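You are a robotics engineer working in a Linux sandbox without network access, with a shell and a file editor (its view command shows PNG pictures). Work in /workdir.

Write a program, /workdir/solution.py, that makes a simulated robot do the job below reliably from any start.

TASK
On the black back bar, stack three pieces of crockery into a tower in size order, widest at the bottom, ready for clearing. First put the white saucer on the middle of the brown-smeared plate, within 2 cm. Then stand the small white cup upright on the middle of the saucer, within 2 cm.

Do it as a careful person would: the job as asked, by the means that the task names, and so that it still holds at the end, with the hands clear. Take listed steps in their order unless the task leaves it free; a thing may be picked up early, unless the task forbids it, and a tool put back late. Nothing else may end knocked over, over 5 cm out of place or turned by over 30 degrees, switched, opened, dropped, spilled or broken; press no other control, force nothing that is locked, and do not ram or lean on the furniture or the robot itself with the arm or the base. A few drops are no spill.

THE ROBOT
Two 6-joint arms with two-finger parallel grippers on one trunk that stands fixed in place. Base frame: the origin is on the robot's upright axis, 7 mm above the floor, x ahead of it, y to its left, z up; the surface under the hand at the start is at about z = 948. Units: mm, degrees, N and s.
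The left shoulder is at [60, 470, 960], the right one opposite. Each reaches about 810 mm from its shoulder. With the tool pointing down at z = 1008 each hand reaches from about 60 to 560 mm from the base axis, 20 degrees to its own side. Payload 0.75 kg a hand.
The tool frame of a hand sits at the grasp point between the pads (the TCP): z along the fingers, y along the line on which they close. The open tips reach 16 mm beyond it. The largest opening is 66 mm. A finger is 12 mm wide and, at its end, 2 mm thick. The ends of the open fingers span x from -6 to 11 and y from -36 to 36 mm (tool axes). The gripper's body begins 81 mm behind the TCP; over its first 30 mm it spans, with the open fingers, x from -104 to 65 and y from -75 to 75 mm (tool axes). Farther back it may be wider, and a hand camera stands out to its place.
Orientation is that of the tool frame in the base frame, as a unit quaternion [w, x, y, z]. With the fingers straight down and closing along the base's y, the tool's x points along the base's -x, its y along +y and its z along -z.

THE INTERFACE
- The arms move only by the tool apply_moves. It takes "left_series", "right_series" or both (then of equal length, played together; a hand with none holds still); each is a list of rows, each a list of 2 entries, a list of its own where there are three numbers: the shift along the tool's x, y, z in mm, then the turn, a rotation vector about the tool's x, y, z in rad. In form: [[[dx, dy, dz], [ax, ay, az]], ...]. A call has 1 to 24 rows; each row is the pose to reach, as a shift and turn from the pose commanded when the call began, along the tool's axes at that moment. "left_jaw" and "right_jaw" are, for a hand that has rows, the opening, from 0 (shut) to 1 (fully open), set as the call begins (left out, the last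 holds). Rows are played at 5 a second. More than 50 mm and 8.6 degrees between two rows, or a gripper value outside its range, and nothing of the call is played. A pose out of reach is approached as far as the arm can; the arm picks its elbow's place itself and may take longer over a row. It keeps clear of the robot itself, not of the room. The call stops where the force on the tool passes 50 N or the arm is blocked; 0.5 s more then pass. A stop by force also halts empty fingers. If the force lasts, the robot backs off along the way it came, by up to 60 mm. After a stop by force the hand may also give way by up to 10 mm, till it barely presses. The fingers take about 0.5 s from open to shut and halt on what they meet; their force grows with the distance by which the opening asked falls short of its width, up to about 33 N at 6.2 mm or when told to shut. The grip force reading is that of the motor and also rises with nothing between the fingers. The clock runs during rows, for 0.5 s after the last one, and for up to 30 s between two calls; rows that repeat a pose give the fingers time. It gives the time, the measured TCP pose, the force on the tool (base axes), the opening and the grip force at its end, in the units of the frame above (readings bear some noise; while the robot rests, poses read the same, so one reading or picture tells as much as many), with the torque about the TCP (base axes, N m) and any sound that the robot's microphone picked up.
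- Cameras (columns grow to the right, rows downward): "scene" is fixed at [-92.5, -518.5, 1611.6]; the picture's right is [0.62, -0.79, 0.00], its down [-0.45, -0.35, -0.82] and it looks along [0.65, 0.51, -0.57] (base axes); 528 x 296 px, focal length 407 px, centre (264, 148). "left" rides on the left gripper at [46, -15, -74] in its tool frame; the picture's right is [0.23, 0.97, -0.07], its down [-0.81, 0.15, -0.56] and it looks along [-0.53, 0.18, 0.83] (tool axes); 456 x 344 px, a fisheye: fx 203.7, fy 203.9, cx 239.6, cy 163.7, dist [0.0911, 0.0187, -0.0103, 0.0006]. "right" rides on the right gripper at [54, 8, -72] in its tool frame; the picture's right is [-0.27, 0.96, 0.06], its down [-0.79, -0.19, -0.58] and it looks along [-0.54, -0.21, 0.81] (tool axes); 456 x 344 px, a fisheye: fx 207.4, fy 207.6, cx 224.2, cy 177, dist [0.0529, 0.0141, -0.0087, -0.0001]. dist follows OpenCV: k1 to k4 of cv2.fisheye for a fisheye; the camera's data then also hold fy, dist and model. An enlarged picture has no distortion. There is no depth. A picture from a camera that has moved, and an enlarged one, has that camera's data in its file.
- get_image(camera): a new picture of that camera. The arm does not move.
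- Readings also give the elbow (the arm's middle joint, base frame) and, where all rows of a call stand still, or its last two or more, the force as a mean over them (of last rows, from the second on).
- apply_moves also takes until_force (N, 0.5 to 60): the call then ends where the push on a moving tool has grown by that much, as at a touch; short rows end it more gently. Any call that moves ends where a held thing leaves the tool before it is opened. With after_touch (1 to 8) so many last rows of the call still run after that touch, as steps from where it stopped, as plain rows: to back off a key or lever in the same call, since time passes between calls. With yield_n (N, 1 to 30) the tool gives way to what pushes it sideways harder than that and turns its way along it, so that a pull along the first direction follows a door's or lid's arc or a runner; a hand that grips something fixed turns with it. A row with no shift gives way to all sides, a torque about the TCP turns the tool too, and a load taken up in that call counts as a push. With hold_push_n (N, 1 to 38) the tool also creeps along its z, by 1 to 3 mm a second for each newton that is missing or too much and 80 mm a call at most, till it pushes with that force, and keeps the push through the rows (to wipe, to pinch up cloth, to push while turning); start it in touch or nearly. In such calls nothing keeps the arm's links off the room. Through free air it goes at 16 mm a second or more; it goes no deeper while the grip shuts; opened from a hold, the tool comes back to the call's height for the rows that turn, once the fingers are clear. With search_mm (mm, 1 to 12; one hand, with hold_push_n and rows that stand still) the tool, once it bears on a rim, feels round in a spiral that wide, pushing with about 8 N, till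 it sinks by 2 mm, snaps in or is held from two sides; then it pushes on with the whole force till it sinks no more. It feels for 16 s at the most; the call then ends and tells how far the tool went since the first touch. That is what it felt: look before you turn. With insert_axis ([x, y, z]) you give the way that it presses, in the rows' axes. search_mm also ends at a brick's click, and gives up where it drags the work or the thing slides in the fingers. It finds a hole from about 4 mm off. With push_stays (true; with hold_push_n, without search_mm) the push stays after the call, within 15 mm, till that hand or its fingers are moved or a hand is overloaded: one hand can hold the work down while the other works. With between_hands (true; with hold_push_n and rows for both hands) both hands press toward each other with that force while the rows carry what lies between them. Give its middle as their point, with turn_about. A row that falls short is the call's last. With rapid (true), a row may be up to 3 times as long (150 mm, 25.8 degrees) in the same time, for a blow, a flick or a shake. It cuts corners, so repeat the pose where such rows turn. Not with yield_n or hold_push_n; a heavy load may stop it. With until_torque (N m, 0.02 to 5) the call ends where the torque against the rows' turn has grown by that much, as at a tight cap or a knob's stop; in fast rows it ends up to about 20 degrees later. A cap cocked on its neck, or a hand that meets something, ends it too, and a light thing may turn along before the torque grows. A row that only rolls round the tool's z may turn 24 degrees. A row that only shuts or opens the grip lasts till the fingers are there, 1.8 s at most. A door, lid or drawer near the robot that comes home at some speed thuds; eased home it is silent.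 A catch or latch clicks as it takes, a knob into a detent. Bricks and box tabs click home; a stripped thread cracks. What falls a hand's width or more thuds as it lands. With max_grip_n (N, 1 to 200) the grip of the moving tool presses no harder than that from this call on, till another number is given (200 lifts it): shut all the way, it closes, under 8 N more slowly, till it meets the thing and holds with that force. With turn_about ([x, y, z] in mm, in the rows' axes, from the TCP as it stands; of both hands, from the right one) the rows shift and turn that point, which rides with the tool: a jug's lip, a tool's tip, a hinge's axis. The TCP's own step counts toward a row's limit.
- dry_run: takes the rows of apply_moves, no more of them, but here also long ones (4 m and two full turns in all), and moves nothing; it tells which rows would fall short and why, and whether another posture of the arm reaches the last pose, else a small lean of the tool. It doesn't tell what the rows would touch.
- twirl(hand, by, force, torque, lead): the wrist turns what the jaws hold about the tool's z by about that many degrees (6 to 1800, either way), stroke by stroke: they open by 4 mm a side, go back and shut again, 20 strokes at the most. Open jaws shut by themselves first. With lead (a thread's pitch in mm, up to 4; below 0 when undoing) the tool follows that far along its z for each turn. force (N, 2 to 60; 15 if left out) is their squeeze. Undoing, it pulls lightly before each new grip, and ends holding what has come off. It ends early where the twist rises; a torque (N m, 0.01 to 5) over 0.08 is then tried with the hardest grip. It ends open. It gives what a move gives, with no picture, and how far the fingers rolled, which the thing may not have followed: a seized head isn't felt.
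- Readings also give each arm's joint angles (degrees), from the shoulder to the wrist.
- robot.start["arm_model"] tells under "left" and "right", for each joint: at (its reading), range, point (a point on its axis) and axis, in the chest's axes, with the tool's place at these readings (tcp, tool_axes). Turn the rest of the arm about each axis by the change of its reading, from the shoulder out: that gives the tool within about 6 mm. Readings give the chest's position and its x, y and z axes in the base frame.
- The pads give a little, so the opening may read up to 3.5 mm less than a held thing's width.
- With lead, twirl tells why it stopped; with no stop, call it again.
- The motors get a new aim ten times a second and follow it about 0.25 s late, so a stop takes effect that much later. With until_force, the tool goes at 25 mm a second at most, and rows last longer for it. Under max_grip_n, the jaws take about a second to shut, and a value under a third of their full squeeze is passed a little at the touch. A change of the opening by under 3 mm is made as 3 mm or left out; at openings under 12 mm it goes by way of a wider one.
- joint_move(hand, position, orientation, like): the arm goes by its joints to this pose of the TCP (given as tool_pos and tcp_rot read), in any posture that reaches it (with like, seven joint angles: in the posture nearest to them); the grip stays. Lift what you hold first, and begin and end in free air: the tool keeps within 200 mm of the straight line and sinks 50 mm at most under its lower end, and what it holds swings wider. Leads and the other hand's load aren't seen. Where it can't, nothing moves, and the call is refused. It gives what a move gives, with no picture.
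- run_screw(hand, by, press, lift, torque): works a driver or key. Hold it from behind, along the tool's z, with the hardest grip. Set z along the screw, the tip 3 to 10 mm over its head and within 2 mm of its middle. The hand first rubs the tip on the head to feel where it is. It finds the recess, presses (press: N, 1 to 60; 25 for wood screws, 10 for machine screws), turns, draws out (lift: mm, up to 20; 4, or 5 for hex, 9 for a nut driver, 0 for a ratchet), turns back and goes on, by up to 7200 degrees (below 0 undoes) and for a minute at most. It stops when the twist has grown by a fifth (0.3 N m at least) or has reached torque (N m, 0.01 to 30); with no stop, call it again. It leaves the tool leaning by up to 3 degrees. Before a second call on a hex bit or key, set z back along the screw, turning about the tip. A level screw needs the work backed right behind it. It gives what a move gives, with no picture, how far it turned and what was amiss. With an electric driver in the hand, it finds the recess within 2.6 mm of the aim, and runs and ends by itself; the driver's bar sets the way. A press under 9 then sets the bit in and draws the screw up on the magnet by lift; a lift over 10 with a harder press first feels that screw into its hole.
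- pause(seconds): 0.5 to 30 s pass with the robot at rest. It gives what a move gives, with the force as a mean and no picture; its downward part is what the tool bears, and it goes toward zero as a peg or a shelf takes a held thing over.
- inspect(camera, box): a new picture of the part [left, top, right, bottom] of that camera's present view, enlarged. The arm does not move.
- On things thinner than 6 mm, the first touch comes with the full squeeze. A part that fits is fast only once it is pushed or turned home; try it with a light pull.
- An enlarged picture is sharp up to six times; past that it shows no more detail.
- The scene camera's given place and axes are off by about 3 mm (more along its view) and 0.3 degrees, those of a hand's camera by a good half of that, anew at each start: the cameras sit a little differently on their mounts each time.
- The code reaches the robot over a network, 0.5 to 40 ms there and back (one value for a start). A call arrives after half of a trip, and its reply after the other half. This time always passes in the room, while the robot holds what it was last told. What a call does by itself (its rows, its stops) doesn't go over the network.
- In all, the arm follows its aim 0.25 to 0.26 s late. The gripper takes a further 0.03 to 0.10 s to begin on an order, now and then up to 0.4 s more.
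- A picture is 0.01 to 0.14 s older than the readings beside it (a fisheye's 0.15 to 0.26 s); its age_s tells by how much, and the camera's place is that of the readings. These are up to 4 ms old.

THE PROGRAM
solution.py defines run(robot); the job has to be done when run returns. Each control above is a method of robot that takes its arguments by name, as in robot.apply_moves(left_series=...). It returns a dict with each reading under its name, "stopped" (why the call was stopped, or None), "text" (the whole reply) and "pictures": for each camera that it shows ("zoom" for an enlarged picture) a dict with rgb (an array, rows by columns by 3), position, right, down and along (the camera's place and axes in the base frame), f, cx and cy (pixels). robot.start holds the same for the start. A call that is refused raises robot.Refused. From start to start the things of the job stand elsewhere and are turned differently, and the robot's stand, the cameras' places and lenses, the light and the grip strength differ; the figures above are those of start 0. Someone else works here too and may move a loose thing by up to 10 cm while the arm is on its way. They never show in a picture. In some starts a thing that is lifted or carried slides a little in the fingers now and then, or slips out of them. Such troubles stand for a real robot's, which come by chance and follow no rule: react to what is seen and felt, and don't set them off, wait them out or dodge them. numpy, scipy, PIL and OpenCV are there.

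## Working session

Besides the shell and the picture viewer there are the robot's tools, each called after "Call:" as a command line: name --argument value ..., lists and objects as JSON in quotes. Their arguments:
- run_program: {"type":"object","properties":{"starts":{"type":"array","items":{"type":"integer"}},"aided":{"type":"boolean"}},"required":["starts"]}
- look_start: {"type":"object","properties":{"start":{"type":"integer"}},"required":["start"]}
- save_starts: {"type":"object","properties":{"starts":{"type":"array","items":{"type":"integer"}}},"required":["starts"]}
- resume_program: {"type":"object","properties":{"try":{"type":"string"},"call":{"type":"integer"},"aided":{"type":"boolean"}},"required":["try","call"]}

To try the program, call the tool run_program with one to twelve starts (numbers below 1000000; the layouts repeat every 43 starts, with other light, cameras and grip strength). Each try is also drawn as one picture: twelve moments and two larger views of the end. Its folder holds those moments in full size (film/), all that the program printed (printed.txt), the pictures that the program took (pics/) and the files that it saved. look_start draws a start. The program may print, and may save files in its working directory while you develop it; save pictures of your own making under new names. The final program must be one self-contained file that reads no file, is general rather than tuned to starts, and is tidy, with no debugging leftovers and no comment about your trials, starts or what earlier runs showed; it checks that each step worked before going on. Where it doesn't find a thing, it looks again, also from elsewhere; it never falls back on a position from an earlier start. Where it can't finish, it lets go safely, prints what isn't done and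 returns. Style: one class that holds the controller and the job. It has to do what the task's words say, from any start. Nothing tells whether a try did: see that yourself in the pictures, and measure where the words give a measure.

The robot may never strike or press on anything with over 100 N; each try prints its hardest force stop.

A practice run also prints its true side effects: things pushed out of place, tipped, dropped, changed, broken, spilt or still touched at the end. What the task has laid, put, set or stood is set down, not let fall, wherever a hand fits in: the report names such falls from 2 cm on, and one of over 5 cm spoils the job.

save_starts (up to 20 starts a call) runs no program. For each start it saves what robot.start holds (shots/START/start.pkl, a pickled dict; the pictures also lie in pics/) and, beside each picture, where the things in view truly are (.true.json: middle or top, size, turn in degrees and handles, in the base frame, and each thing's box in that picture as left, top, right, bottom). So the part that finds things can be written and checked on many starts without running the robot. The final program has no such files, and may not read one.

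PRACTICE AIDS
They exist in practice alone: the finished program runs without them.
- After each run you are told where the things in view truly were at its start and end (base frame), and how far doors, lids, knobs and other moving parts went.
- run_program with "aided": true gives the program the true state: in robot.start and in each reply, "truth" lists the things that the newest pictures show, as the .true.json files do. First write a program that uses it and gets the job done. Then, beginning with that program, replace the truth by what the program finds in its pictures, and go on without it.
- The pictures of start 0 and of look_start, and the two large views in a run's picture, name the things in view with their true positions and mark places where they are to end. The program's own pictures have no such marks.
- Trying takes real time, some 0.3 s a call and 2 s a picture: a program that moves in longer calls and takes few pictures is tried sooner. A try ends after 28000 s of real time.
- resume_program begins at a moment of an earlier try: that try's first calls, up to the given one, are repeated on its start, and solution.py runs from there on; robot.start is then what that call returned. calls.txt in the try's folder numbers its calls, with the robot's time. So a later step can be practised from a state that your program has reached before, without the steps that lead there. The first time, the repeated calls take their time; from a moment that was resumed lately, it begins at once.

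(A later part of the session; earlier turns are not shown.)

```bash
cd /workdir && ls && cat vis.py
```

```text
arm.py
base.py
dbg.py
dev.py
e1.py
e2.py
e3.py
e4.py
e5.py
job.py
mont.py
mot.py
pics
runs
shots
solution.py
start0
t1.py
t2.py
t3.py
t4.py
tab.py
vis.py
import cv2
import numpy as np
from scipy import ndimage
from scipy.spatial.transform import Rotation

UP = np.array([0.0, 0.0, 1.0])
# Outer profiles (radius, height) of the set of crockery at scale 1; the scale is measured.
PROFILES = {
    "saucer": np.array([[34.0, 0.0], [60.0, 9.5], [60.0, 12.3]]),
    "plate": np.array([[50.0, 0.0], [84.8, 11.0], [84.8, 14.4]]),
    "cup": np.array([[19.0, 0.0], [26.0, 12.0], [30.2, 31.0], [31.0, 53.8]]),
}
HANDLE = np.array([[37, 43], [43, 43], [46, 37], [49, 29], [46, 22], [42, 16], [35, 14]], float)


def unit(v):
    v = np.asarray(v, float)
    return v / np.linalg.norm(v, axis=-1, keepdims=True)


def turn(rotvec):
    return Rotation.from_rotvec(rotvec).as_matrix()


def wrap(degrees):
    return (degrees + 180) % 360 - 180


def across(axis):
    """Two unit vectors at right angles to axis and to each other."""
    first = unit(np.cross([0.0, 1.0, 0.0] if abs(axis[1]) < 0.9 else [1.0, 0.0, 0.0], axis))
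    return first, np.cross(axis, first)


def project(pic, points):
    """Pixels at which a picture shows points of the base frame."""
    d = np.asarray(points, float) - pic["position"]
    x, y, z = d @ pic["right"], d @ pic["down"], d @ pic["along"]
    if pic.get("model") == "fisheye":
        r = np.hypot(x, y) + 1e-9
        t = np.arctan2(r, z)
        gain = t * (1 + sum(k * np.minimum(t, 1.5) ** (2 * i + 2) for i, k in enumerate(pic["dist"]))) / r
    else:
        gain = 1 / np.maximum(z, 1e-6)
    return np.stack([pic["cx"] - 0.5 + pic["f"] * gain * x,
                     pic["cy"] - 0.5 + pic.get("fy", pic["f"]) * gain * y], -1)


def rays(pic, pixels):
    """Unit lines of sight, in the base frame, of a picture's pixels."""
    pixels = np.asarray(pixels, float)
    x = (pixels[..., 0] + 0.5 - pic["cx"]) / pic["f"]
    y = (pixels[..., 1] + 0.5 - pic["cy"]) / pic.get("fy", pic["f"])
    z = np.ones_like(x)
    if pic.get("model") == "fisheye":
        r = np.hypot(x, y) + 1e-9
        t = r
        for _ in range(10):
            t = r / (1 + sum(k * np.minimum(t, 1.5) ** (2 * i + 2) for i, k in enumerate(pic["dist"])))
        x, y, z = x / r * np.sin(t), y / r * np.sin(t), np.cos(t)
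    return unit(x[..., None] * pic["right"] + y[..., None] * pic["down"] + z[..., None] * pic["along"])


def sample(image, pixels):
    """Values of a one-channel image between its pixels; nan outside."""
    return ndimage.map_coordinates(image, [pixels[..., 1], pixels[..., 0]], order=1, cval=np.nan)


def channel(pic, name):
    """'white' is high on clean china only, 'bright' on smeared china too."""
    if name not in pic:
        rgb = cv2.GaussianBlur(np.asarray(pic["rgb"], np.float32), (0, 0), 0.6)
        pic["white"], pic["bright"] = rgb.min(2), rgb.max(2)
        pic["red"], pic["green"], pic["blue"] = rgb[..., 0], rgb[..., 1], rgb[..., 2]
    return pic[name]


def circle(piece, radius, height, count=48):
    """Points on a ring about a piece's axis; radius and height are at scale 1."""
    a, b = across(piece["axis"])
    t = np.arange(count)[:, None] * 2 * np.pi / count
    return piece["foot"] + piece["scale"] * (height * piece["axis"] + radius * (np.cos(t) * a + np.sin(t) * b))


def surface(piece):
    return np.vstack([circle(piece, r, h, 72) for r, h in PROFILES[piece["kind"]]])


def make_piece(kind, foot, scale, axis=UP):
    return {"kind": kind, "foot": np.array(foot, float), "scale": float(scale), "axis": unit(axis)}


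def apart(first, second):
    """The level distance between two pieces' feet."""
    return np.linalg.norm((first["foot"] - second["foot"])[:2])


def fit_outline(pic, guess, slack, reach, count=72):
    """Fit a piece's outline to the bright-to-dark edges of a picture.

    slack: how far (sideways mm, height mm, lean degrees, scale) the piece may be from the guess.
    reach: how far from the guessed outline edges are sought, in mm.
    """
    image = channel(pic, "bright" if guess["kind"] == "plate" else "white")
    eye = np.asarray(pic["position"], float)
    top = PROFILES[guess["kind"]][-1, 1]
    pivot = guess["foot"] + guess["axis"] * top * guess["scale"]
    view = unit(pivot - eye)
    plane = np.array(across(view))
    lean = np.array(across(guess["axis"]))
    sigma = np.array([slack[0], slack[0], slack[1], np.radians(slack[2]), np.radians(slack[2]), slack[3]])

    def piece_at(x):
        x = x * sigma
        axis, scale = unit(guess["axis"] + x[3:5] @ lean), guess["scale"] + x[5]
        shift = x[:2] @ lean + x[2] * guess["axis"]
        return make_piece(guess["kind"], pivot + shift - axis * top * scale, scale, axis)

    def flat(x):
        d = surface(piece_at(x)) - eye
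        return d @ plane.T / np.maximum(d @ view, 5.0)[:, None]

    def pixels(points):
        return project(pic, eye + 100 * (view + points @ plane))

    x = np.zeros(6)
    pixel = 1e-3 / max(np.sqrt(abs(np.linalg.det(pixels(1e-3 * np.eye(2)) - pixels(np.zeros(2))))), 1e-3)
    width = float(np.clip(reach / np.linalg.norm(pivot - eye) / pixel, 3.0, 80.0))
    widths = [width, width] + [w for w in width * 0.55 ** np.arange(1, 7) if w > 3] + [3.0, 3.0]
    for width in widths:
        hull = cv2.convexHull((flat(x) * 1e3).astype(np.float32))[:, 0].astype(float) / 1e3
        sides = np.roll(hull, -1, 0) - hull
        lengths = np.linalg.norm(sides, axis=1)
        ends = np.cumsum(lengths)
        at = (np.arange(count) + 0.5) / count * ends[-1]
        i = np.searchsorted(ends, at)
        points = hull[i] + sides[i] * (1 - (ends[i] - at) / lengths[i])[:, None]
        normals = unit(sides[i][:, ::-1] * [1, -1])
        steps = np.arange(-np.ceil(width) - 2, np.ceil(width) + 2.1, 0.5)
        lines = sample(image, pixels(points[:, None] + normals[:, None] * (steps * pixel)[:, None]))
        drop = np.nan_to_num(lines[:, :-6] - lines[:, 6:] + lines[:, 2:-4] - lines[:, 4:-2]) / 1.5
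        steps = steps[3:-3]
        j = np.argmax((drop * (1 - 0.5 * (steps / width) ** 2))[:, 1:-1], 1) + 1
        rows = np.arange(count)
        before, peak, after = drop[rows, j - 1], drop[rows, j], drop[rows, j + 1]
        offset = steps[j] + 0.25 * np.clip((after - before) / np.maximum(2 * peak - before - after, 1e-3), -2, 2)
        strong = peak > max(14.0, 0.3 * np.percentile(peak, 75))
        edge = (points * normals).sum(1) + offset * pixel

        def misfit(x):
            return ((flat(x) @ normals.T).max(0) - edge) / pixel

        for tolerance in np.array([0.6, 0.3, 0.15]) * width:
            r = misfit(x)
            slope = np.stack([(misfit(x + 0.01 * e) - r) / 0.01 for e in np.eye(6)], 1)
            weight = strong / (1 + (r / tolerance) ** 2) ** 2 / (0.5 * width) ** 2
            x = x - np.linalg.solve(slope.T * weight @ slope + np.eye(6), slope.T @ (weight * r) + x)
            x = np.clip(x, -5, 5)
    size = ends[-1] / pixel / (2 * np.pi)
    hits = strong & (abs(misfit(x)) < 0.5 + 0.012 * size)
    return dict(piece_at(x), support=hits.mean(), size=size, strain=np.abs(x).max(), hits=hits,
                contrast=np.median(peak[hits]) if hits.any() else 0.0, outline=pixels(points), res=misfit(x))


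def ring_centres(pic, height, radius, near, within, count):
    """Likely centres of a bright level ring at a height, best first, as (votes, x, y)."""
    if "edges" not in pic:
        grey = channel(pic, "red")
        rows, columns = np.nonzero(cv2.Canny(grey.astype(np.uint8), 60, 120, L2gradient=True))
        uphill = unit(np.stack([ndimage.gaussian_filter(grey, 1.0, order=order)[rows, columns] + 1e-6
                                for order in ((0, 1), (1, 0))], 1))
        at = np.stack([columns, rows], 1)
        pic["edges"] = rays(pic, [at, at + uphill[:, ::-1] * [1, -1], at + uphill])
    sight = pic["edges"][:, (pic["edges"][..., 2] < -0.1).all(0)]
    point, along, inward = pic["position"][:2] + sight[..., :2] * (height - pic["position"][2]) / sight[..., 2:]
    length = np.linalg.norm(along - point, axis=1)
    normal = (along - point)[:, ::-1] * [1, -1] / length[:, None]
    votes = point + radius * normal * np.sign((normal * (inward - point)).sum(1))[:, None]
    bins = [near[i] + np.arange(-within, within + 4.0, 4.0) for i in (0, 1)]
    tally = np.histogram2d(votes[:, 0], votes[:, 1], bins, weights=np.minimum(length / radius, 0.2))[0]
    tally = ndimage.gaussian_filter(tally, 0.6 + radius / 80)
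    i, j = np.nonzero((tally == ndimage.maximum_filter(tally, 9)) & (tally > 0.012))
    return sorted(zip(tally[i, j], bins[0][i] + 2, bins[1][j] + 2), reverse=True)[:count]


def looks_right(pic, piece):
    """Whether the colours inside an outline are those of its kind: not food, tile or steel."""
    radius, top = PROFILES[piece["kind"]][-1]
    at = project(pic, [circle(piece, radius * part, top - 5 * (1 - part), 36) for part in np.linspace(0.05, 0.9, 18)])
    rgb = 1 + np.nan_to_num(np.stack([sample(channel(pic, name), at) for name in ("red", "green", "blue")], -1))
    lit = rgb[..., 0] >= 0.5 * np.percentile(rgb[..., 0], 90)
    white = rgb[rgb.min(-1) >= np.percentile(rgb.min(-1), 88)].mean(0)
    red, green, blue = np.moveaxis(rgb / white, -1, 0)
    warmth = (red - blue) / red
    if white.mean() < 90 or np.ptp(white) > 0.3 * white.max():
        return False
    if piece["kind"] == "plate":
        food = ((warmth > 0.5) & lit & (red > 0.7))[:9].mean() > 0.08
        green_band = np.percentile((green - red) * lit, 60, axis=1)[12:].max() > 0.045
        return not (food or green_band)
    return (warmth[lit] > 0.09).mean() < (0.3 if piece["kind"] == "saucer" else 0.45)


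def search(pic, kind, level, scale, near, within, slack, count=6):
    """Outlines of a kind that stand at a level near a place, best first."""
    radius, top = PROFILES[kind][-1] * scale
    found = [fit_outline(pic, make_piece(kind, [x, y, level], scale), slack, 0.25 * radius + 3)
             for _, x, y in ring_centres(pic, level + top, radius, near, within, count)]
    distinct = []
    for piece in sorted(found, key=lambda piece: -piece["support"]):
        if piece["support"] > 0.45 and all(apart(piece, other) > radius for other in distinct):
            distinct.append(piece)
    return distinct


def handle_bearing(pic, cup):
    """The direction (degrees) in which a cup's handle stands out; None where its body hides it."""
    image = channel(pic, "white")
    body = cv2.convexHull(project(pic, np.vstack([circle(cup, r + 3, h) for r, h in PROFILES["cup"] * [1, 1.05]]))
                          .astype(np.float32))
    china = np.nanmedian(sample(image, project(pic, circle(cup, 20, 40))))
    loops = project(pic, [circle(cup, r, h, 72) for r, h in HANDLE])
    beside = np.array([[cv2.pointPolygonTest(body, (float(u), float(v)), False) < 0 for u, v in ring] for ring in loops])
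    values = sample(image, loops)
    beside &= np.isfinite(values)
    if not beside.any():
        return None
    ground = np.median(values[beside])
    score = np.where(beside, np.clip(4 * (values - ground) / max(china - ground, 20) - 1.6, -1, 1), 0).mean(0)
    best = np.argmax(ndimage.gaussian_filter1d(score, 0.7, mode="wrap"))
    out = circle(cup, 1, 0, 72)[best] - cup["foot"]
    return np.degrees(np.arctan2(out[1], out[0])) if score[best] > 0.15 else None
```

```bash
cd /workdir && cat arm.py
```

```text
HANDS = ("left", "right")
FULL_OPENING = 66.0
TIP = 16.0
BAR_HEIGHT = 938.0  # above the floor, at scale 1; only a first guess
FLOOR = -7.0
SEAT = {"saucer": 7.0, "cup": 14.0}  # how high a stacked piece's foot is above the bar, at scale 1
LONGEST_SPAN = 600.0  # shoulder to wrist
NEAREST_WRIST = 165.0  # from the waist's axis
SCOOP_TILT, CARRY_TILT, SCOOP_OPENING = 51.0, 64.0, 22.0
# Balls of 12 mm radius that outline the hand, in tool axes.
HAND_OUTLINE = np.array([[x, y, z] for x in (-20, 15) for y in (-63, -30, 0, 30, 63) for z in (-93, -105)]
                        + [[0, y, z] for y, z in ((-40, -30), (40, -30), (-55, -60), (55, -60))]
                        + [[x, y, z] for x, z in ((53, -78), (-60, -95), (-92, -93), (-92, -130)) for y in (-15, 15)],
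                        float)
# How far a piece may be from where it is expected: sideways mm, height mm, lean degrees, scale.
SCENE_SLACK = (12, 1, 0.5, 0.015)
HAND_SLACK = (15, 12, 4, 1e-4)
CLOSE_SLACK = (7, 4, 1.5, 1e-4)


class Setback(Exception):
    """A step did not work out, so the robot has to look at the bar again."""


class CrockeryStacker:
    def __init__(self, robot):
        self.robot = robot
        self.now = robot.start
        self.shoulder, self.command, self.target = {}, {}, {}
        for hand in HANDS:
            model = robot.start["arm_model"][hand]
            joints = np.array([model["point"][i] for i in (1, 3, 5)] + [model["tcp"]], float)
            self.shoulder[hand] = joints[0] + robot.start["chest position"]
            self.links = np.linalg.norm(np.diff(joints, axis=0), axis=1)
            self.command[hand] = self.tool(hand)
        self.way = {hand: np.zeros(4, int) for hand in HANDS}
        self.trim = {hand: np.zeros((2, 4)) for hand in HANDS}
        self.eye = np.array(robot.start["pictures"]["scene"]["position"], float)
        self.level = self.scale = self.handle = None
        self.gauged = False
        self.where, self.others = {}, []
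        self.tip_error = 0.0

    # ---- arm model

    def tool(self, hand):
        """The TCP's position and axes as last read."""
        w, x, y, z = self.now[hand + "_tcp_rot"]
        return np.array(self.now[hand + "_tool_pos"], float), Rotation.from_quat([x, y, z, w]).as_matrix()

    def axes(self, hand, pose):
        """Tool axes of a pose (x, y, z, tilt away from the shoulder, roll, swing out of the arm's plane)."""
        d = pose[:3] - self.shoulder[hand]
        heading = np.degrees(np.arctan2(d[1], d[0])) + pose[5]
        return Rotation.from_euler("ZYZ", [heading, 180 - pose[3], pose[4]], degrees=True).as_matrix()

    def posture(self, hand, position, axes):
        """Waist, shoulder, elbow and wrist angles (degrees, upward positive) and the joints' places."""
        upper, fore, last = self.links
        shoulder, wrist = self.shoulder[hand], position - last * axes[:, 2]
        d = wrist - shoulder
        out, span = unit(d * [1, 1, 0]), min(np.linalg.norm(d), upper + fore - 0.1)
        rise = np.arctan2(d[2], d @ out)
        first = rise + np.arccos((upper ** 2 + span ** 2 - fore ** 2) / (2 * upper * span))
        second = rise - np.arccos((fore ** 2 + span ** 2 - upper ** 2) / (2 * fore * span))
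        third = np.arctan2(axes[2, 2], axes[:, 2] @ out)
        elbow = shoulder + upper * (np.cos(first) * out + np.sin(first) * UP)
        angles = np.degrees([np.arctan2(d[1], d[0]), first, second - first, third - second])
        return angles, [shoulder, shoulder, elbow, wrist], np.cross(out, UP)

    def lead(self, hand, position, axes):
        """The command that brings the soft joints to a pose, each from the side it comes from."""
        _, pivots, hinge = self.posture(hand, position, axes)
        load = np.linalg.norm((position - self.shoulder[hand])[:2]) / 500
        band = np.array([[-0.15, -0.1 * load, -0.2, -0.15], [0.15, 2.0 * load, 0.65, 0.4]]) + self.trim[hand]
        extra = np.radians(band[self.way[hand], range(4)])
        for j in (3, 2, 1, 0):
            bend = turn((hinge if j else UP) * extra[j])
            position, axes = pivots[j] + bend @ (position - pivots[j]), bend @ axes
        return position, axes

    def aim(self, hand, point, up, tool_point, tool_up, swing):
        """The pose that lays a point and a direction of the tool on a point and a direction of the room."""
        pose = np.r_[point, 0.0, 0.0, swing]
        for _ in range(5):
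            pose[3:5] = 90.0, 0.0
            pose[3] = np.degrees(np.arccos(-tool_up[2]) - np.arctan2(up @ self.axes(hand, pose)[:, 2], up[2]))
            seen = up @ self.axes(hand, pose)
            pose[4] = np.degrees(np.angle(complex(*seen[:2]) / complex(*tool_up[:2])))
            pose[:3] = point - self.axes(hand, pose) @ tool_point
        return pose

    def stretch(self, hand, pose):
        """How far the wrist is from the shoulder, and from the waist's axis."""
        d = pose[:3] - self.links[2] * self.axes(hand, pose)[:, 2] - self.shoulder[hand]
        return np.linalg.norm(d), np.linalg.norm(d[:2])

    def drawn_in(self, hand, pose):
        """The pose, drawn toward the shoulder as far as the arm's length demands."""
        pose = np.array(pose, float)
        back = unit((self.shoulder[hand] - pose[:3]) * [1, 1, 0])
        for _ in range(8):
            pose[:3] += back * max(0.0, self.stretch(hand, pose)[0] - LONGEST_SPAN)
        return pose

    def feasible(self, hand, pose):
        span, radius = self.stretch(hand, pose)
        if span > LONGEST_SPAN + 0.5 or radius < NEAREST_WRIST:
            return False
        if pose[5] == 0:
            return True
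        axes = self.axes(hand, pose)
        _, pivots, hinge = self.posture(hand, pose[:3], axes)
        forearm = unit(pivots[3] - pivots[2])
        straight = np.array([np.cross(forearm, hinge), -hinge, forearm])
        twist, bend, roll = Rotation.from_matrix(straight @ axes).as_euler("ZYZ", degrees=True)
        roll = wrap(twist + roll - pose[4]) + pose[4] - twist
        return abs(twist) < 160 and 12 < bend < 115 and abs(roll) < 160

    def clearance(self, hand, pose, pieces):
        """The least gap between the hand at a pose and any of the pieces."""
        points = pose[:3] + HAND_OUTLINE @ self.axes(hand, pose).T
        gaps = [100.0]
        for piece in pieces:
            radius, top = PROFILES[piece["kind"]][-1] * self.scale
            d = points - piece["foot"]
            radius += 15 * (piece["kind"] == "cup")
            gaps.append(np.maximum(np.linalg.norm(d[:, :2], axis=1) - radius, d[:, 2] - top).min() - 12)
        return min(gaps)

    # ---- motion

    def play(self, hand, goals, opening=None, **options):
        """Send commanded poses as rows; False if the robot stopped early."""
        path = [self.command[hand]]
        for position, axes in goals:
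            start, start_axes = path[-1]
            twist = Rotation.from_matrix(start_axes.T @ axes).as_rotvec()
            parts = int(max(np.linalg.norm(position - start) / 45, np.linalg.norm(twist) / np.radians(7.0))) + 1
            path += [(start + (position - start) * i / parts, start_axes @ turn(twist * i / parts))
                     for i in range(1, parts + 1)]
        if opening is not None:
            options[hand + "_jaw"] = float(np.clip(opening / FULL_OPENING, 0, 1))
        for first in range(1, len(path), 20):
            start, start_axes = self.command[hand]
            chunk = path[first:first + 20]
            options[hand + "_series"] = [[((position - start) @ start_axes).tolist(),
                                          Rotation.from_matrix(start_axes.T @ axes).as_rotvec().tolist()]
                                         for position, axes in chunk]
            self.now = self.robot.apply_moves(**options)
            if self.now["stopped"] or "commanded pose is now" in self.now["text"]:
                self.command[hand] = self.tool(hand)
                return False
            self.command[hand] = chunk[-1]
        return True

    def move(self, hand, pose, step=25.0, opening=None, free=True, arc=False, **options):
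        """Move in a line to a pose, step mm a row; in free air, learn how far the joints lag."""
        start, pose = self.target[hand], self.drawn_in(hand, pose)
        ends = [complex(*(end[:2] - self.shoulder[hand][:2])) for end in (start, pose)]
        count = int(max(np.linalg.norm(pose[:3] - start[:3]) / step, np.abs(pose[3:] - start[3:]).max() * 5 / step)) + 1
        begin = angles = self.posture(hand, *self.tool(hand))[0]
        goals = []
        for i in range(1, count + 1):
            between = start + (pose - start) * i / count
            if arc:
                place = ends[0] * (ends[1] / ends[0]) ** (i / count)
                between[:2] = self.shoulder[hand][:2] + [place.real, place.imag]
            between = self.drawn_in(hand, between)
            axes = self.axes(hand, between)
            wanted = self.posture(hand, between[:3], axes)[0]
            moving = abs(wanted - angles) > 0.12
            self.way[hand] = np.where(moving, wanted > angles, self.way[hand])
            angles = np.where(moving, wanted, angles)
            goals.append(self.lead(hand, between[:3], axes))
        done = self.play(hand, goals + goals[-1:], opening, **options)
        self.target[hand] = np.array(pose, float)
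        if not done:
            self.target[hand][:3] = self.tool(hand)[0]
        elif free:
            reached = self.posture(hand, *self.tool(hand))[0]
            error = np.clip(wanted - reached, -1, 1) * (abs(wanted - begin) > 0.12)
            self.trim[hand][self.way[hand], range(4)] += 0.5 * error
            self.trim[hand] = np.clip(self.trim[hand], -1.2, 1.2)
        return done

    def jaws(self, hand, opening, rows=3, **options):
        return self.play(hand, [self.command[hand]] * rows, opening, **options)

    def jump(self, hand, pose):
        """Go to a pose in free air by the joints, which also fixes the commanded pose."""
        axes = self.axes(hand, pose)
        x, y, z, w = Rotation.from_matrix(axes).as_quat()
        self.now = self.robot.joint_move(hand=hand, position=pose[:3].tolist(), orientation=[w, x, y, z],
                                         like=self.now[hand + "_joint angles"])
        self.command[hand], self.target[hand] = (pose[:3].copy(), axes), pose.copy()
```

```bash
cd /workdir && cat job.py; cat dbg.py
```

```text
    def parking(self, hand, choice):
        """A pose over the robot's own stand; choice 0 hides the least of the bar from the scene camera."""
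        level = self.level or BAR_HEIGHT
        spots = [piece["foot"] for piece in self.where.values()]
        if len(spots) < 3:
            spots = [[x, y, level] for x in range(350, 751, 100) for y in range(-400, 501, 100)]
        sight = unit(np.array(spots, float) - self.eye)
        options = []
        for bearing in np.radians([0, 30, 60, 90]) * -np.sign(self.shoulder[hand][1]):
            pose = np.r_[self.shoulder[hand][:2] + 210 * np.array([np.cos(bearing), np.sin(bearing)]),
                         max(level + 190, 1130), 0, 0, 0]
            chain = self.posture(hand, pose[:3], self.axes(hand, pose))[1][1:] + [pose[:3]]
            arm = np.vstack([np.linspace(a, b, 8) for a, b in zip(chain, chain[1:])]
                            + [pose[:3] + HAND_OUTLINE @ self.axes(hand, pose).T]) - self.eye
            gap = np.linalg.norm(np.cross(sight[:, None], arm), axis=2).min(1)
            options.append((np.clip(120 - gap, 0, 70).mean() + 0.1 * abs(bearing), pose))
        return sorted(options, key=lambda option: option[0])[choice][1]

    def park(self, hand, choice=0):
        pose, here = self.parking(hand, choice), self.target[hand]
        if np.abs(pose - here).max() > 30:
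            if here[2] < self.level_or_top() + 110:
                self.move(hand, np.r_[here[:2], self.level_or_top() + 130, here[3:]], 15)
            self.move(hand, pose, 35, opening=FULL_OPENING, arc=True)

    def level_or_top(self):
        return self.level or -np.inf

    # ---- seeing

    def picture(self, camera):
        return self.robot.get_image(camera=camera)["pictures"][camera]

    def enlarged(self, camera, pic, piece):
        at = project(pic, surface(piece))
        margin = 0.3 * np.ptp(at, axis=0).max() + 8
        box = np.clip([*(at.min(0) - margin), *(at.max(0) + margin)], 0, np.shape(pic["rgb"])[1::-1] * 2)
        return self.robot.inspect(camera=camera, box=[int(v) for v in box])["pictures"]["zoom"]

    def guess_level(self, pic):
        """First estimate of the bar's height and the crockery's scale, from how large a dish looks."""
        dishes = [piece for scale in (0.88, 0.94, 1.0, 1.06) for kind in ("plate", "saucer")
                  for piece in search(pic, kind, BAR_HEIGHT * scale + FLOOR, scale, [500, 0], 750, (12, 0.1, 0.1, 0.05), 3)
                  if abs(piece["scale"] - scale) < 0.09 and looks_right(pic, piece)]
        for dish in sorted(dishes, key=lambda piece: -piece["support"])[:3]:
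            dish = fit_outline(self.enlarged("scene", pic, dish), dish, (8, 0.1, 0.1, 0.05), 10)
            if dish["support"] > 0.6:
                ratio = dish["scale"] / (self.eye[2] - dish["foot"][2])
                self.scale = ratio * (self.eye[2] - FLOOR) / (1 + ratio * BAR_HEIGHT)
                self.level = BAR_HEIGHT * self.scale + FLOOR
                return

    def gauge_level(self, hand, pic, dish):
        """Measure height and scale: the scene camera and a hand's camera see one dish from two heights."""
        position = self.tool(hand)[0]
        height = position[2] + (pic["position"] - position) @ dish["axis"]
        drop = (pic["position"] - dish["foot"]) @ dish["axis"] / dish["scale"]
        ratio = self.scale / (self.eye[2] - self.level)
        scale = ratio * (self.eye[2] - height) / (1 - ratio * drop)
        self.scale = scale + np.clip(0.5 * (self.scale - scale), -0.015, 0.015)
        level = self.eye[2] - self.scale / ratio
        for piece in [*self.where.values(), *self.others]:
            piece["foot"] = self.eye + (piece["foot"] - self.eye) * (self.eye[2] - level) / (self.eye[2] - self.level)
            piece["scale"] = self.scale
        self.level, self.gauged = level, True

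    def spot(self, pic, kind):
        """Find a piece that stands on the bar in a scene picture, and confirm it enlarged."""
        for piece in search(pic, kind, self.level, self.scale, [550, 0], 750, SCENE_SLACK, 12)[:4]:
            if not 150 < piece["foot"][0] < 950:
                continue
            zoom = self.enlarged("scene", pic, piece)
            piece = fit_outline(zoom, dict(piece, scale=self.scale), SCENE_SLACK, 8)
            if piece["support"] < 0.55:
                continue
            if looks_right(zoom, piece):
                if kind == "cup":
                    self.handle = handle_bearing(zoom, piece)
                return make_piece(kind, piece["foot"], self.scale)
        return None

    def survey(self, kinds):
        """Find the pieces by the scene camera, moving the arms out of its way where needed."""
        missing = list(kinds)
        for choice in range(4):
            for hand in HANDS:
                self.park(hand, choice)
            pic = self.picture("scene")
            if self.level is None:
                self.guess_level(pic)
            for kind in list(missing) if self.level else []:
                piece = self.spot(pic, kind)
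                if piece:
                    self.where[kind] = piece
                    missing.remove(kind)
            if not missing:
                return
        raise Setback("cannot see the " + " and the ".join(missing))

    def track(self, hand, piece, slack=HAND_SLACK, reach=18.0, least=0.5):
        """Find a piece again with a hand's camera, in the frame of that hand's readings."""
        pic, kind = self.picture(hand), piece["kind"]
        seen = fit_outline(pic, dict(piece, scale=self.scale), slack, reach)
        if seen["support"] < least + 0.15:
            rivals = search(pic, kind, piece["foot"][2], self.scale, piece["foot"], 140, HAND_SLACK)
            seen = max([seen] + [rival for rival in rivals if apart(rival, seen) > 5 and looks_right(pic, rival)],
                       key=lambda option: option["support"])
        if seen["support"] < least:
            raise Setback(f"the {kind} is not where it was")
        self.where[kind] = make_piece(kind, [*seen["foot"][:2], self.where[kind]["foot"][2]], self.scale)
        return dict(seen, picture=pic)

    # ---- poses of the job

    def ahead(self, hand, piece, swing):
        """The direction, in a piece's own level, from which a hand comes at it."""
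        out = turn(UP * np.radians(swing)) @ ((piece["foot"] - self.shoulder[hand]) * [1, 1, 0])
        return unit(out - UP * (out @ piece["axis"]) / piece["axis"][2])

    def pose_at(self, hand, piece, forward, height, tool_point, tool_up, swing):
        """The pose that lays a tool point forward of and above a piece's foot, along the tool's heading."""
        pose = np.r_[piece["foot"], 90.0, 0.0, swing]
        for _ in range(4):
            heading = self.axes(hand, pose)[:, 2] * [1, 1, 0]
            heading = unit(heading - UP * (heading @ piece["axis"]) / piece["axis"][2])
            pose = self.aim(hand, piece["foot"] + forward * heading + height * piece["axis"], piece["axis"],
                            np.array(tool_point, float), tool_up, swing)
        return pose

    @staticmethod
    def tool_up(hand, kind, tilt):
        """Where 'up' lies in tool axes: a cup is held by its sides, a saucer from above and below."""
        side = [-1, 0] if kind == "cup" else [0, -1 if hand == "left" else 1]
        return np.r_[np.sin(np.radians(tilt)) * np.array(side), -np.cos(np.radians(tilt))]

    def scoop_pose(self, hand, saucer, under, height, swing, opening=SCOOP_OPENING, tilt=SCOOP_TILT):
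        """The lower fingertip so far under a saucer's rim, and so high above its foot."""
        tip = [0, 0, TIP] - self.tool_up(hand, "saucer", 90) * (opening / 2 + 2)
        forward = under - PROFILES["saucer"][-1, 0] * self.scale
        return self.pose_at(hand, saucer, forward, height, tip, self.tool_up(hand, "saucer", tilt), swing)

    def cup_pose(self, hand, cup, forward, height, tilt, swing, back=4.0):
        return self.pose_at(hand, cup, forward, height, [0, 0, back], self.tool_up(hand, "cup", tilt), swing)

    def usual_hold(self, hand, kind, tilt):
        """How a piece comes to lie in the fingers, in tool axes."""
        if kind == "cup":
            up = self.tool_up(hand, kind, tilt)
            return make_piece(kind, [0, 0, 4] - up * 27 * self.scale, self.scale, up)
        up, inward = self.tool_up(hand, kind, 76.5), self.tool_up(hand, kind, 166.5)
        return make_piece(kind, [0, 0, 4] + (60 * inward - 11 * up) * self.scale, self.scale, up)

    def carry_pose(self, hand, hold, place, gap, tilt, swing, forward=0.0):
        """The pose that holds a piece over a place, its lowest point so far above the place's foot."""
        up = self.tool_up(hand, "saucer", tilt) if hold["kind"] == "saucer" else hold["axis"]
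        sag = -((surface(hold) - hold["foot"]) @ up).min()
        return self.pose_at(hand, place, forward, gap + sag, hold["foot"], up, swing)

    def in_room(self, hand, hold):
        position, axes = self.tool(hand)
        return make_piece(hold["kind"], position + axes @ hold["foot"], self.scale, axes @ hold["axis"])

    def in_tool(self, hand, piece):
        position, axes = self.tool(hand)
        return make_piece(piece["kind"], (piece["foot"] - position) @ axes, self.scale, piece["axis"] @ axes)

    def effort(self, hand, poses, pieces):
        """How awkward a few poses are: infinite where out of reach or in the way of a piece."""
        gap = min(self.clearance(hand, pose, pieces) for pose in poses)
        if gap < 3 or not all(self.feasible(hand, pose) for pose in poses):
            return np.inf
        spans, radii = zip(*[self.stretch(hand, pose) for pose in poses])
        return (0.4 * abs(poses[0][5]) + max(0, max(spans) - 560) + 0.5 * max(0, 200 - min(radii))
                + 2 * max(0, 15 - gap))

    def plan(self, kind, place):
        """The easiest way to bring a piece to a place with one hand, or None."""
        piece = self.where[kind]
        around = [other for name, other in self.where.items() if name != kind] + self.others
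        beside = [other for other in around if apart(other, place) > 40]
        best = {"effort": np.inf}
        for hand in HANDS:
            for tilt in (50.0, 55.0, 60.0) if kind == "cup" else (CARRY_TILT,):
                hold = self.usual_hold(hand, kind, tilt)
                take, put = {}, {}
                for swing in (0, 22, -22, 40, -40, 60, -60):
                    if kind == "saucer":
                        poses = [self.scoop_pose(hand, piece, under, height, swing) for under, height in ((14, 0), (-22, 5))]
                        ends = [self.carry_pose(hand, hold, place, 28, tilt, swing),
                                self.scoop_pose(hand, place, 10, 17, swing, 12, 56)]
                        off = 0.0
                    else:
                        poses = [self.cup_pose(hand, piece, forward, height, tilt, swing) for forward, height in ((0, 26), (-52, 42))]
                        ends = [self.carry_pose(hand, hold, place, 30, tilt, swing, forward) for forward in (0, -70)]
                        x, y, _ = self.axes(hand, poses[0])[:, 2]
                        off = 0.0 if self.handle is None else abs(wrap(self.handle - np.degrees(np.arctan2(y, x))))
                        off = np.inf if 54 < off < 155 else 2 * np.clip(off - 38, 0, 16)
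                    take[swing], put[swing] = self.effort(hand, poses, around) + off, self.effort(hand, ends, beside)
                for first in take:
                    for second in put:
                        effort = take[first] + put[second] + (abs(tilt - 52) if kind == "cup" else 0)
                        if np.sign(first) == np.sign(second) and effort < best["effort"]:
                            best = {"effort": effort, "hand": hand, "tilt": tilt, "take": first, "put": second}
        return best if "hand" in best else None

    # ---- steps of the job

    def go(self, hand, pose, step, **options):
        if not self.move(hand, pose, step, **options):
            raise Setback(f"the {hand} hand was stopped")

    def touch_down(self, hand, pose_for, highest, lowest):
        """Lower the hand in small steps till it is held up; gives the height of the touch."""
        lags = []
        for height in np.arange(highest, lowest - 0.1, -2.0):
            self.go(hand, pose_for(height), 4, free=not lags)
            lags.append(self.tool(hand)[0][2] - self.target[hand][2])
            if lags[-1] > max(min(lags) + 2.2, 1.8):
                break
        return height + lags[-1]

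    def check_hold(self, hand, kind):
        if self.now[hand + "_grip_width"] < (35 * self.scale if kind == "cup" else 1.2):
            raise Setback(f"the {kind} is not in the fingers")

    def close_in(self, hand, piece, stages, opening):
        """Come down to a piece through viewpoints, finding it again at each."""
        for number, (pose_for, slack, reach, least) in enumerate(stages):
            self.go(hand, pose_for(piece), 12 if number else 30, opening=opening, arc=number == 0)
            seen = self.track(hand, piece, slack, reach, least)
            if number == 0 and piece["kind"] == "cup":
                bearing = handle_bearing(seen["picture"], seen)
                self.handle = self.handle if bearing is None else bearing
            if apart(seen, piece) > (18 if number else 40):
                raise Setback(f"the {piece['kind']} has been moved")
            if number == 0 and piece["kind"] == "saucer" and not self.gauged and seen["support"] > 0.7:
                self.gauge_level(hand, seen["picture"], seen)
            piece = seen
        return piece

    def take_saucer(self, plan):
        hand, swing = plan["hand"], plan["take"]
        saucer = self.close_in(hand, self.where["saucer"], [
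            (lambda piece: self.scoop_pose(hand, piece, -22, 105, swing), HAND_SLACK, 22, 0.5),
            (lambda piece: self.scoop_pose(hand, piece, -20, 55, swing), HAND_SLACK, 15, 0.5),
            (lambda piece: self.scoop_pose(hand, piece, -16, 16, swing), CLOSE_SLACK, 8, 0.45)], SCOOP_OPENING)
        self.tip_error = self.touch_down(hand, lambda height: self.scoop_pose(hand, saucer, -8 - height / 2, height, swing), 9, -9)
        self.go(hand, self.scoop_pose(hand, saucer, 14, self.tip_error - 1.5, swing), 3, free=False)
        self.jaws(hand, 0, 5, max_grip_n=200)
        hold = self.usual_hold(hand, "saucer", SCOOP_TILT)
        self.go(hand, self.carry_pose(hand, hold, saucer, 2, 58, swing, 4), 4, free=False)
        self.check_hold(hand, "saucer")
        self.go(hand, self.carry_pose(hand, hold, saucer, 28, CARRY_TILT, swing, 4), 6)
        return self.view_hold(hand, hold), saucer

    def view_hold(self, hand, hold):
        """See how the saucer lies in the fingers now."""
        self.check_hold(hand, "saucer")
        seen = fit_outline(self.picture(hand), self.in_room(hand, hold), (7, 3, 3, 1e-4), 8)
        return self.in_tool(hand, seen) if seen["support"] > 0.45 else hold

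    def put_saucer(self, plan, hold, origin):
        hand, swing = plan["hand"], plan["put"]
        plate = make_piece("plate", [*self.where["plate"]["foot"][:2], origin["foot"][2]], self.scale, origin["axis"])
        self.go(hand, self.carry_pose(hand, hold, plate, 30, CARRY_TILT, swing), 14)
        hold = self.view_hold(hand, hold)
        for gap in (30, 22):
            plate = self.track(hand, plate, (12, 6, 2, 1e-4), 18 if gap > 25 else 8, 0.35)
            self.go(hand, self.carry_pose(hand, hold, plate, gap - 4, CARRY_TILT - 1, swing), 5)
        self.check_hold(hand, "saucer")
        self.touch_down(hand, lambda gap: self.carry_pose(hand, hold, plate, gap, 61, swing), 16, 8)
        self.jaws(hand, 12, 4)
        height = PROFILES["plate"][-1, 1] * self.scale + 3 + np.clip(self.tip_error, -2, 5)
        self.go(hand, self.scoop_pose(hand, plate, 9, height, swing, 12, 56), 3, free=False)
        self.go(hand, self.scoop_pose(hand, plate, -14, height + 2, swing, 12, 56), 3, free=False)
        self.go(hand, self.scoop_pose(hand, plate, -25, 50, swing), 8)
        plate = self.track(hand, plate, HAND_SLACK, 12, 0.4)
        self.go(hand, self.scoop_pose(hand, plate, -25, 110, swing), 15)
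        plate = self.track(hand, plate, HAND_SLACK, 12, 0.4)
        self.where["saucer"] = make_piece("saucer", self.where["plate"]["foot"] + UP * SEAT["saucer"] * self.scale, self.scale)

    def take_cup(self, plan):
        hand, swing, tilt = plan["hand"], plan["take"], plan["tilt"]
        cup = self.close_in(hand, self.where["cup"], [
            (lambda piece: self.cup_pose(hand, piece, 0, 30, 38, swing, 150), HAND_SLACK, 20, 0.55),
            (lambda piece: self.cup_pose(hand, piece, 0, 30, 45, swing, 92), HAND_SLACK, 12, 0.5),
            (lambda piece: self.cup_pose(hand, piece, -52, 48, tilt - 3, swing), CLOSE_SLACK, 6, 0.3)], FULL_OPENING)
        self.go(hand, self.cup_pose(hand, cup, -36, 33 * self.scale, tilt, swing), 5)
        self.go(hand, self.cup_pose(hand, cup, 0, 27 * self.scale, tilt, swing), 4, free=False)
        self.jaws(hand, 0, 6, max_grip_n=25)
        self.check_hold(hand, "cup")
        hold = self.in_tool(hand, cup)
        hold["foot"][1] = 0.0
        self.go(hand, self.carry_pose(hand, hold, cup, 36, tilt, swing), 6)
        self.check_hold(hand, "cup")
        return hold, cup

    def put_cup(self, plan, hold, origin):
        hand, swing, tilt = plan["hand"], plan["put"], plan["tilt"]
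        plate = make_piece("plate", [*self.where["plate"]["foot"][:2], origin["foot"][2]], self.scale, origin["axis"])
        self.go(hand, self.carry_pose(hand, hold, plate, 40, tilt, swing, -70), 14)
        self.check_hold(hand, "cup")
        plate = self.track(hand, plate, (15, 6, 2, 1e-4), 18, 0.3)
        self.go(hand, self.carry_pose(hand, hold, plate, 32, tilt, swing), 8)
        self.picture(hand)
        self.seat = self.touch_down(hand, lambda gap: self.carry_pose(hand, hold, plate, gap, tilt, swing), 24, 4)
        self.check_hold(hand, "cup")
        cup = self.in_room(hand, hold)
        self.jaws(hand, FULL_OPENING)
        self.go(hand, self.cup_pose(hand, cup, -48, 42, tilt, swing), 4, free=False)
        self.go(hand, self.cup_pose(hand, cup, 0, 20, 48, swing, 105), 10)
        pic = self.picture(hand)
        self.enlarged(hand, pic, make_piece("saucer", cup["foot"] + UP * 15, self.scale))
        self.go(hand, self.cup_pose(hand, cup, 0, 0, 40, swing, 160), 15)
        pic = self.picture(hand)
        self.enlarged(hand, pic, make_piece("saucer", cup["foot"] + UP * 15, self.scale))

    def bring(self, kind):
        for _ in range(3):
            try:
                self.survey(["plate", "saucer", "cup"] if kind == "saucer" else ["plate", "cup"])
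                plan = self.plan(kind, self.where["plate"])
                if plan is None:
                    raise Setback(f"no hand reaches both the {kind} and the plate")
                if kind == "saucer":
                    return self.put_saucer(plan, *self.take_saucer(plan)) or True
                return self.put_cup(plan, *self.take_cup(plan)) or True
            except Setback as setback:
                print("setback:", setback)

    def run(self):
        for hand in HANDS:
            position, axes = self.tool(hand)
            pose = np.r_[position + 4 * UP, 0.0, 0.0, 0.0]
            pose[4] = np.degrees(Rotation.from_matrix(self.axes(hand, pose).T @ axes).as_rotvec()[2])
            self.jump(hand, pose)
        if self.bring("saucer") and self.bring("cup"):
            self.survey(["plate"])


def run(robot):
    CrockeryStacker(robot).run()


import json as _json
class _Spy:
    def __init__(s,r):
        s.r=r; s.start=r.start; s.Refused=r.Refused; s.T={}; s.log=open('log.txt','w'); s.n=0; s.pics=[]; s.note(r.start)
    def w(s,*a): print(s.n,*a,file=s.log,flush=True)
    def note(s,o):
        for t in o.get('truth') or []:
            if 'centre' in t and t['name'] in ('saucer','used plate','espresso cup'):
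                v=(t['centre'],t['tilt'],t['yaw'])
                if s.T.get(t['name'],{}).get('v')!=v: s.w('   TRUE',t['name'],*v)
                s.T[t['name']]=dict(t,v=v)
    def __getattr__(s,name):
        def f(**k):
            o=getattr(s.r,name)(**k); s.n+=1; s.note(o)
            if name=='apply_moves' and (o['stopped'] or not o['text'].startswith('time')): s.w('TEXT',o['text'].split('time:')[0][:400],o['stopped'])
            for c,p in o.get('pictures',{}).items():
                s.pics.append(dict(n=s.n,cam=k.get('camera'),zoom=c=='zoom',pic=dict(p),T=dict(s.T),stack=[x.name for x in __import__('traceback').extract_stack()[4:-1]]))
            return o
        return f
class _D(CrockeryStacker):
    def move(s,h,pose,*a,**k):
        d=super().move(h,pose,*a,**k); p,R=s.tool(h); o=s.now
        s.robot.w(' mv',h[0],pose.round(0),'e',(p-pose[:3]).round(1),'q',np.round(o[h+'_joint angles'][4:]),'F',np.round(o[h+'_wrist_force']),'w',o[h+'_grip_width']); return d
    def jaws(s,h,*a,**k):
        d=super().jaws(h,*a,**k); s.robot.w(' jaws',a[0],s.now[h+'_grip_width']); return d
    def plan(s,*a,**k):
        r=super().plan(*a,**k); s.robot.w('PLAN',a[0],r,'level',round(s.level,1),'scale',round(s.scale,3),'handle',s.handle,{k:v['foot'].round() for k,v in s.where.items()}); return r
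    def track(s,h,piece,*a,**k):
        r=super().track(h,piece,*a,**k); s.robot.w('track',r['kind'],r['foot'].round(1),np.degrees(r['axis'][:2]).round(1),'sup',round(r['support'],2)); return r
    def view_hold(s,*a,**k):
        r=super().view_hold(*a,**k); s.robot.w('hold',r['foot'].round(1),r['axis'].round(2)); return r
    def touch_down(s,*a,**k):
        r=super().touch_down(*a,**k); s.robot.w('touch',r); return r
def run(robot):
    np.set_printoptions(suppress=True,linewidth=200,legacy='1.25')
    spy=_Spy(robot)
    import builtins,pickle
    def pr(*a,**k):
        builtins.print(*a,**k)
        if 'file' not in k: spy.w('PRINT',*a)
    _D.run.__globals__['print']=pr
    try: _D(spy).run()
    finally: pickle.dump(spy.pics,open('pics.pkl','wb'))
```

Call:
run_program --starts '[0,1,2,3]' --aided true

```text
start 0: the program ran to its end; ended at 77 s after 54 calls; force stops 0; side effects: none; picture: runs/009_start0/film.png
truly, at the start (base frame, mm): saucer middle [447.0, 145.0, 955.0], turned -34.0 degrees; used plate top [470.0, -234.0, 956.0], turned -35.0 degrees; espresso cup middle [696.0, -368.0, 976.0], turned 10.0 degrees; used plate middle [470.0, -234.0, 956.0], turned 145.0 degrees; roll drawer middle [434.0, -49.0, 805.0], slid to 67.3 (shut 0.0, open 374.0)
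truly, at the end (base frame, mm): saucer middle [447.0, 145.0, 955.0], turned -34.0 degrees; used plate top [470.0, -234.0, 956.0], turned -35.0 degrees; espresso cup middle [696.0, -368.0, 976.0], turned 10.0 degrees; used plate middle [470.0, -234.0, 956.0], turned 145.0 degrees
truly, parts that move: roll drawer slides from 0 (shut) to 374 (open) mm: 67.3 at the start, 67.3 to 67.3 on the way, 67.3 at the end
setback: cannot see the saucer and the cup
setback: cannot see the saucer and the cup
setback: cannot see the saucer and the cup

start 1: the program ran to its end; ended at 80 s after 68 calls; force stops 0; side effects: none; picture: runs/009_start1/film.png
truly, at the start (base frame, mm): saucer middle [388.0, 208.0, 934.0], turned 130.0 degrees; used plate top [521.0, -93.0, 935.0], turned 47.0 degrees; espresso cup middle [532.0, -253.0, 955.0], turned -10.0 degrees; used plate middle [521.0, -93.0, 935.0], turned -133.0 degrees; roll drawer middle [498.0, 100.0, 787.0], slid to 0.0 (shut 0.0, open 366.0)
truly, at the end (base frame, mm): saucer middle [388.0, 208.0, 934.0], turned 130.0 degrees; used plate top [521.0, -93.0, 935.0], turned 47.0 degrees; espresso cup middle [532.0, -253.0, 955.0], turned -10.0 degrees
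truly, parts that move: roll drawer slides from 0 (shut) to 366 (open) mm: 0 at the start, 0 to 0 on the way, 0 at the end
setback: cannot see the saucer and the cup
setback: cannot see the saucer and the cup
setback: cannot see the saucer and the cup

start 2: the program ran to its end; ended at 107 s after 81 calls; force stops 0; side effects: none; picture: runs/009_start2/film.png
truly, at the start (base frame, mm): saucer middle [559.0, 239.0, 869.0], turned 153.0 degrees; used plate top [550.0, -22.0, 870.0], turned 26.0 degrees; espresso cup middle [626.0, -205.0, 888.0], turned 4.0 degrees; used plate middle [550.0, -22.0, 870.0], turned -154.0 degrees; sponge middle [694.0, 282.0, 879.0]
truly, at the end (base frame, mm): saucer middle [555.0, -31.0, 876.0], turned 125.0 degrees; used plate top [551.0, -23.0, 870.0], turned 26.0 degrees; espresso cup middle [557.0, -26.0, 901.0], turned 15.0 degrees

start 3: the program ran to its end; ended at 110 s after 82 calls; force stops 3, the hardest at 64 N; side effects: none; picture: runs/009_start3/film.png
truly, at the start (base frame, mm): saucer middle [492.0, 354.0, 851.0], turned 147.0 degrees; used plate top [408.0, 95.0, 851.0], turned 80.0 degrees; espresso cup middle [406.0, -174.0, 869.0], turned -12.0 degrees; used plate middle [408.0, 95.0, 852.0], turned -100.0 degrees; roll drawer middle [427.0, 56.0, 718.0], slid to 0.0 (shut 0.0, open 332.0)
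truly, at the end (base frame, mm): saucer middle [492.0, 354.0, 851.0], turned 147.0 degrees; used plate top [408.0, 95.0, 851.0], turned 80.0 degrees; espresso cup middle [406.0, -174.0, 869.0], turned -12.0 degrees; used plate middle [408.0, 95.0, 852.0], turned -100.0 degrees; sponge middle [728.0, 288.0, 860.0]; chicken pie middle [488.0, 681.0, 868.0], turned 21.0 degrees; pie plate middle [488.0, 681.0, 852.0], turned 21.0 degrees; roll drawer middle [427.0, 56.0, 718.0], slid to 0.0 (shut 0.0, open 332.0); sausage roll middle [790.0, 520.0, 864.0], turned -5.0 degrees; sausage roll middle [798.0, 601.0, 864.0], turned -5.0 degrees; savoury tray middle [798.0, 601.0, 850.0], turned -5.0 degrees
truly, parts that move: roll drawer slides from 0 (shut) to 332 (open) mm: 0 at the start, 0 to 0 on the way, 0 at the end
setback: the left hand was stopped
setback: the left hand was stopped
setback: the left hand was stopped
```

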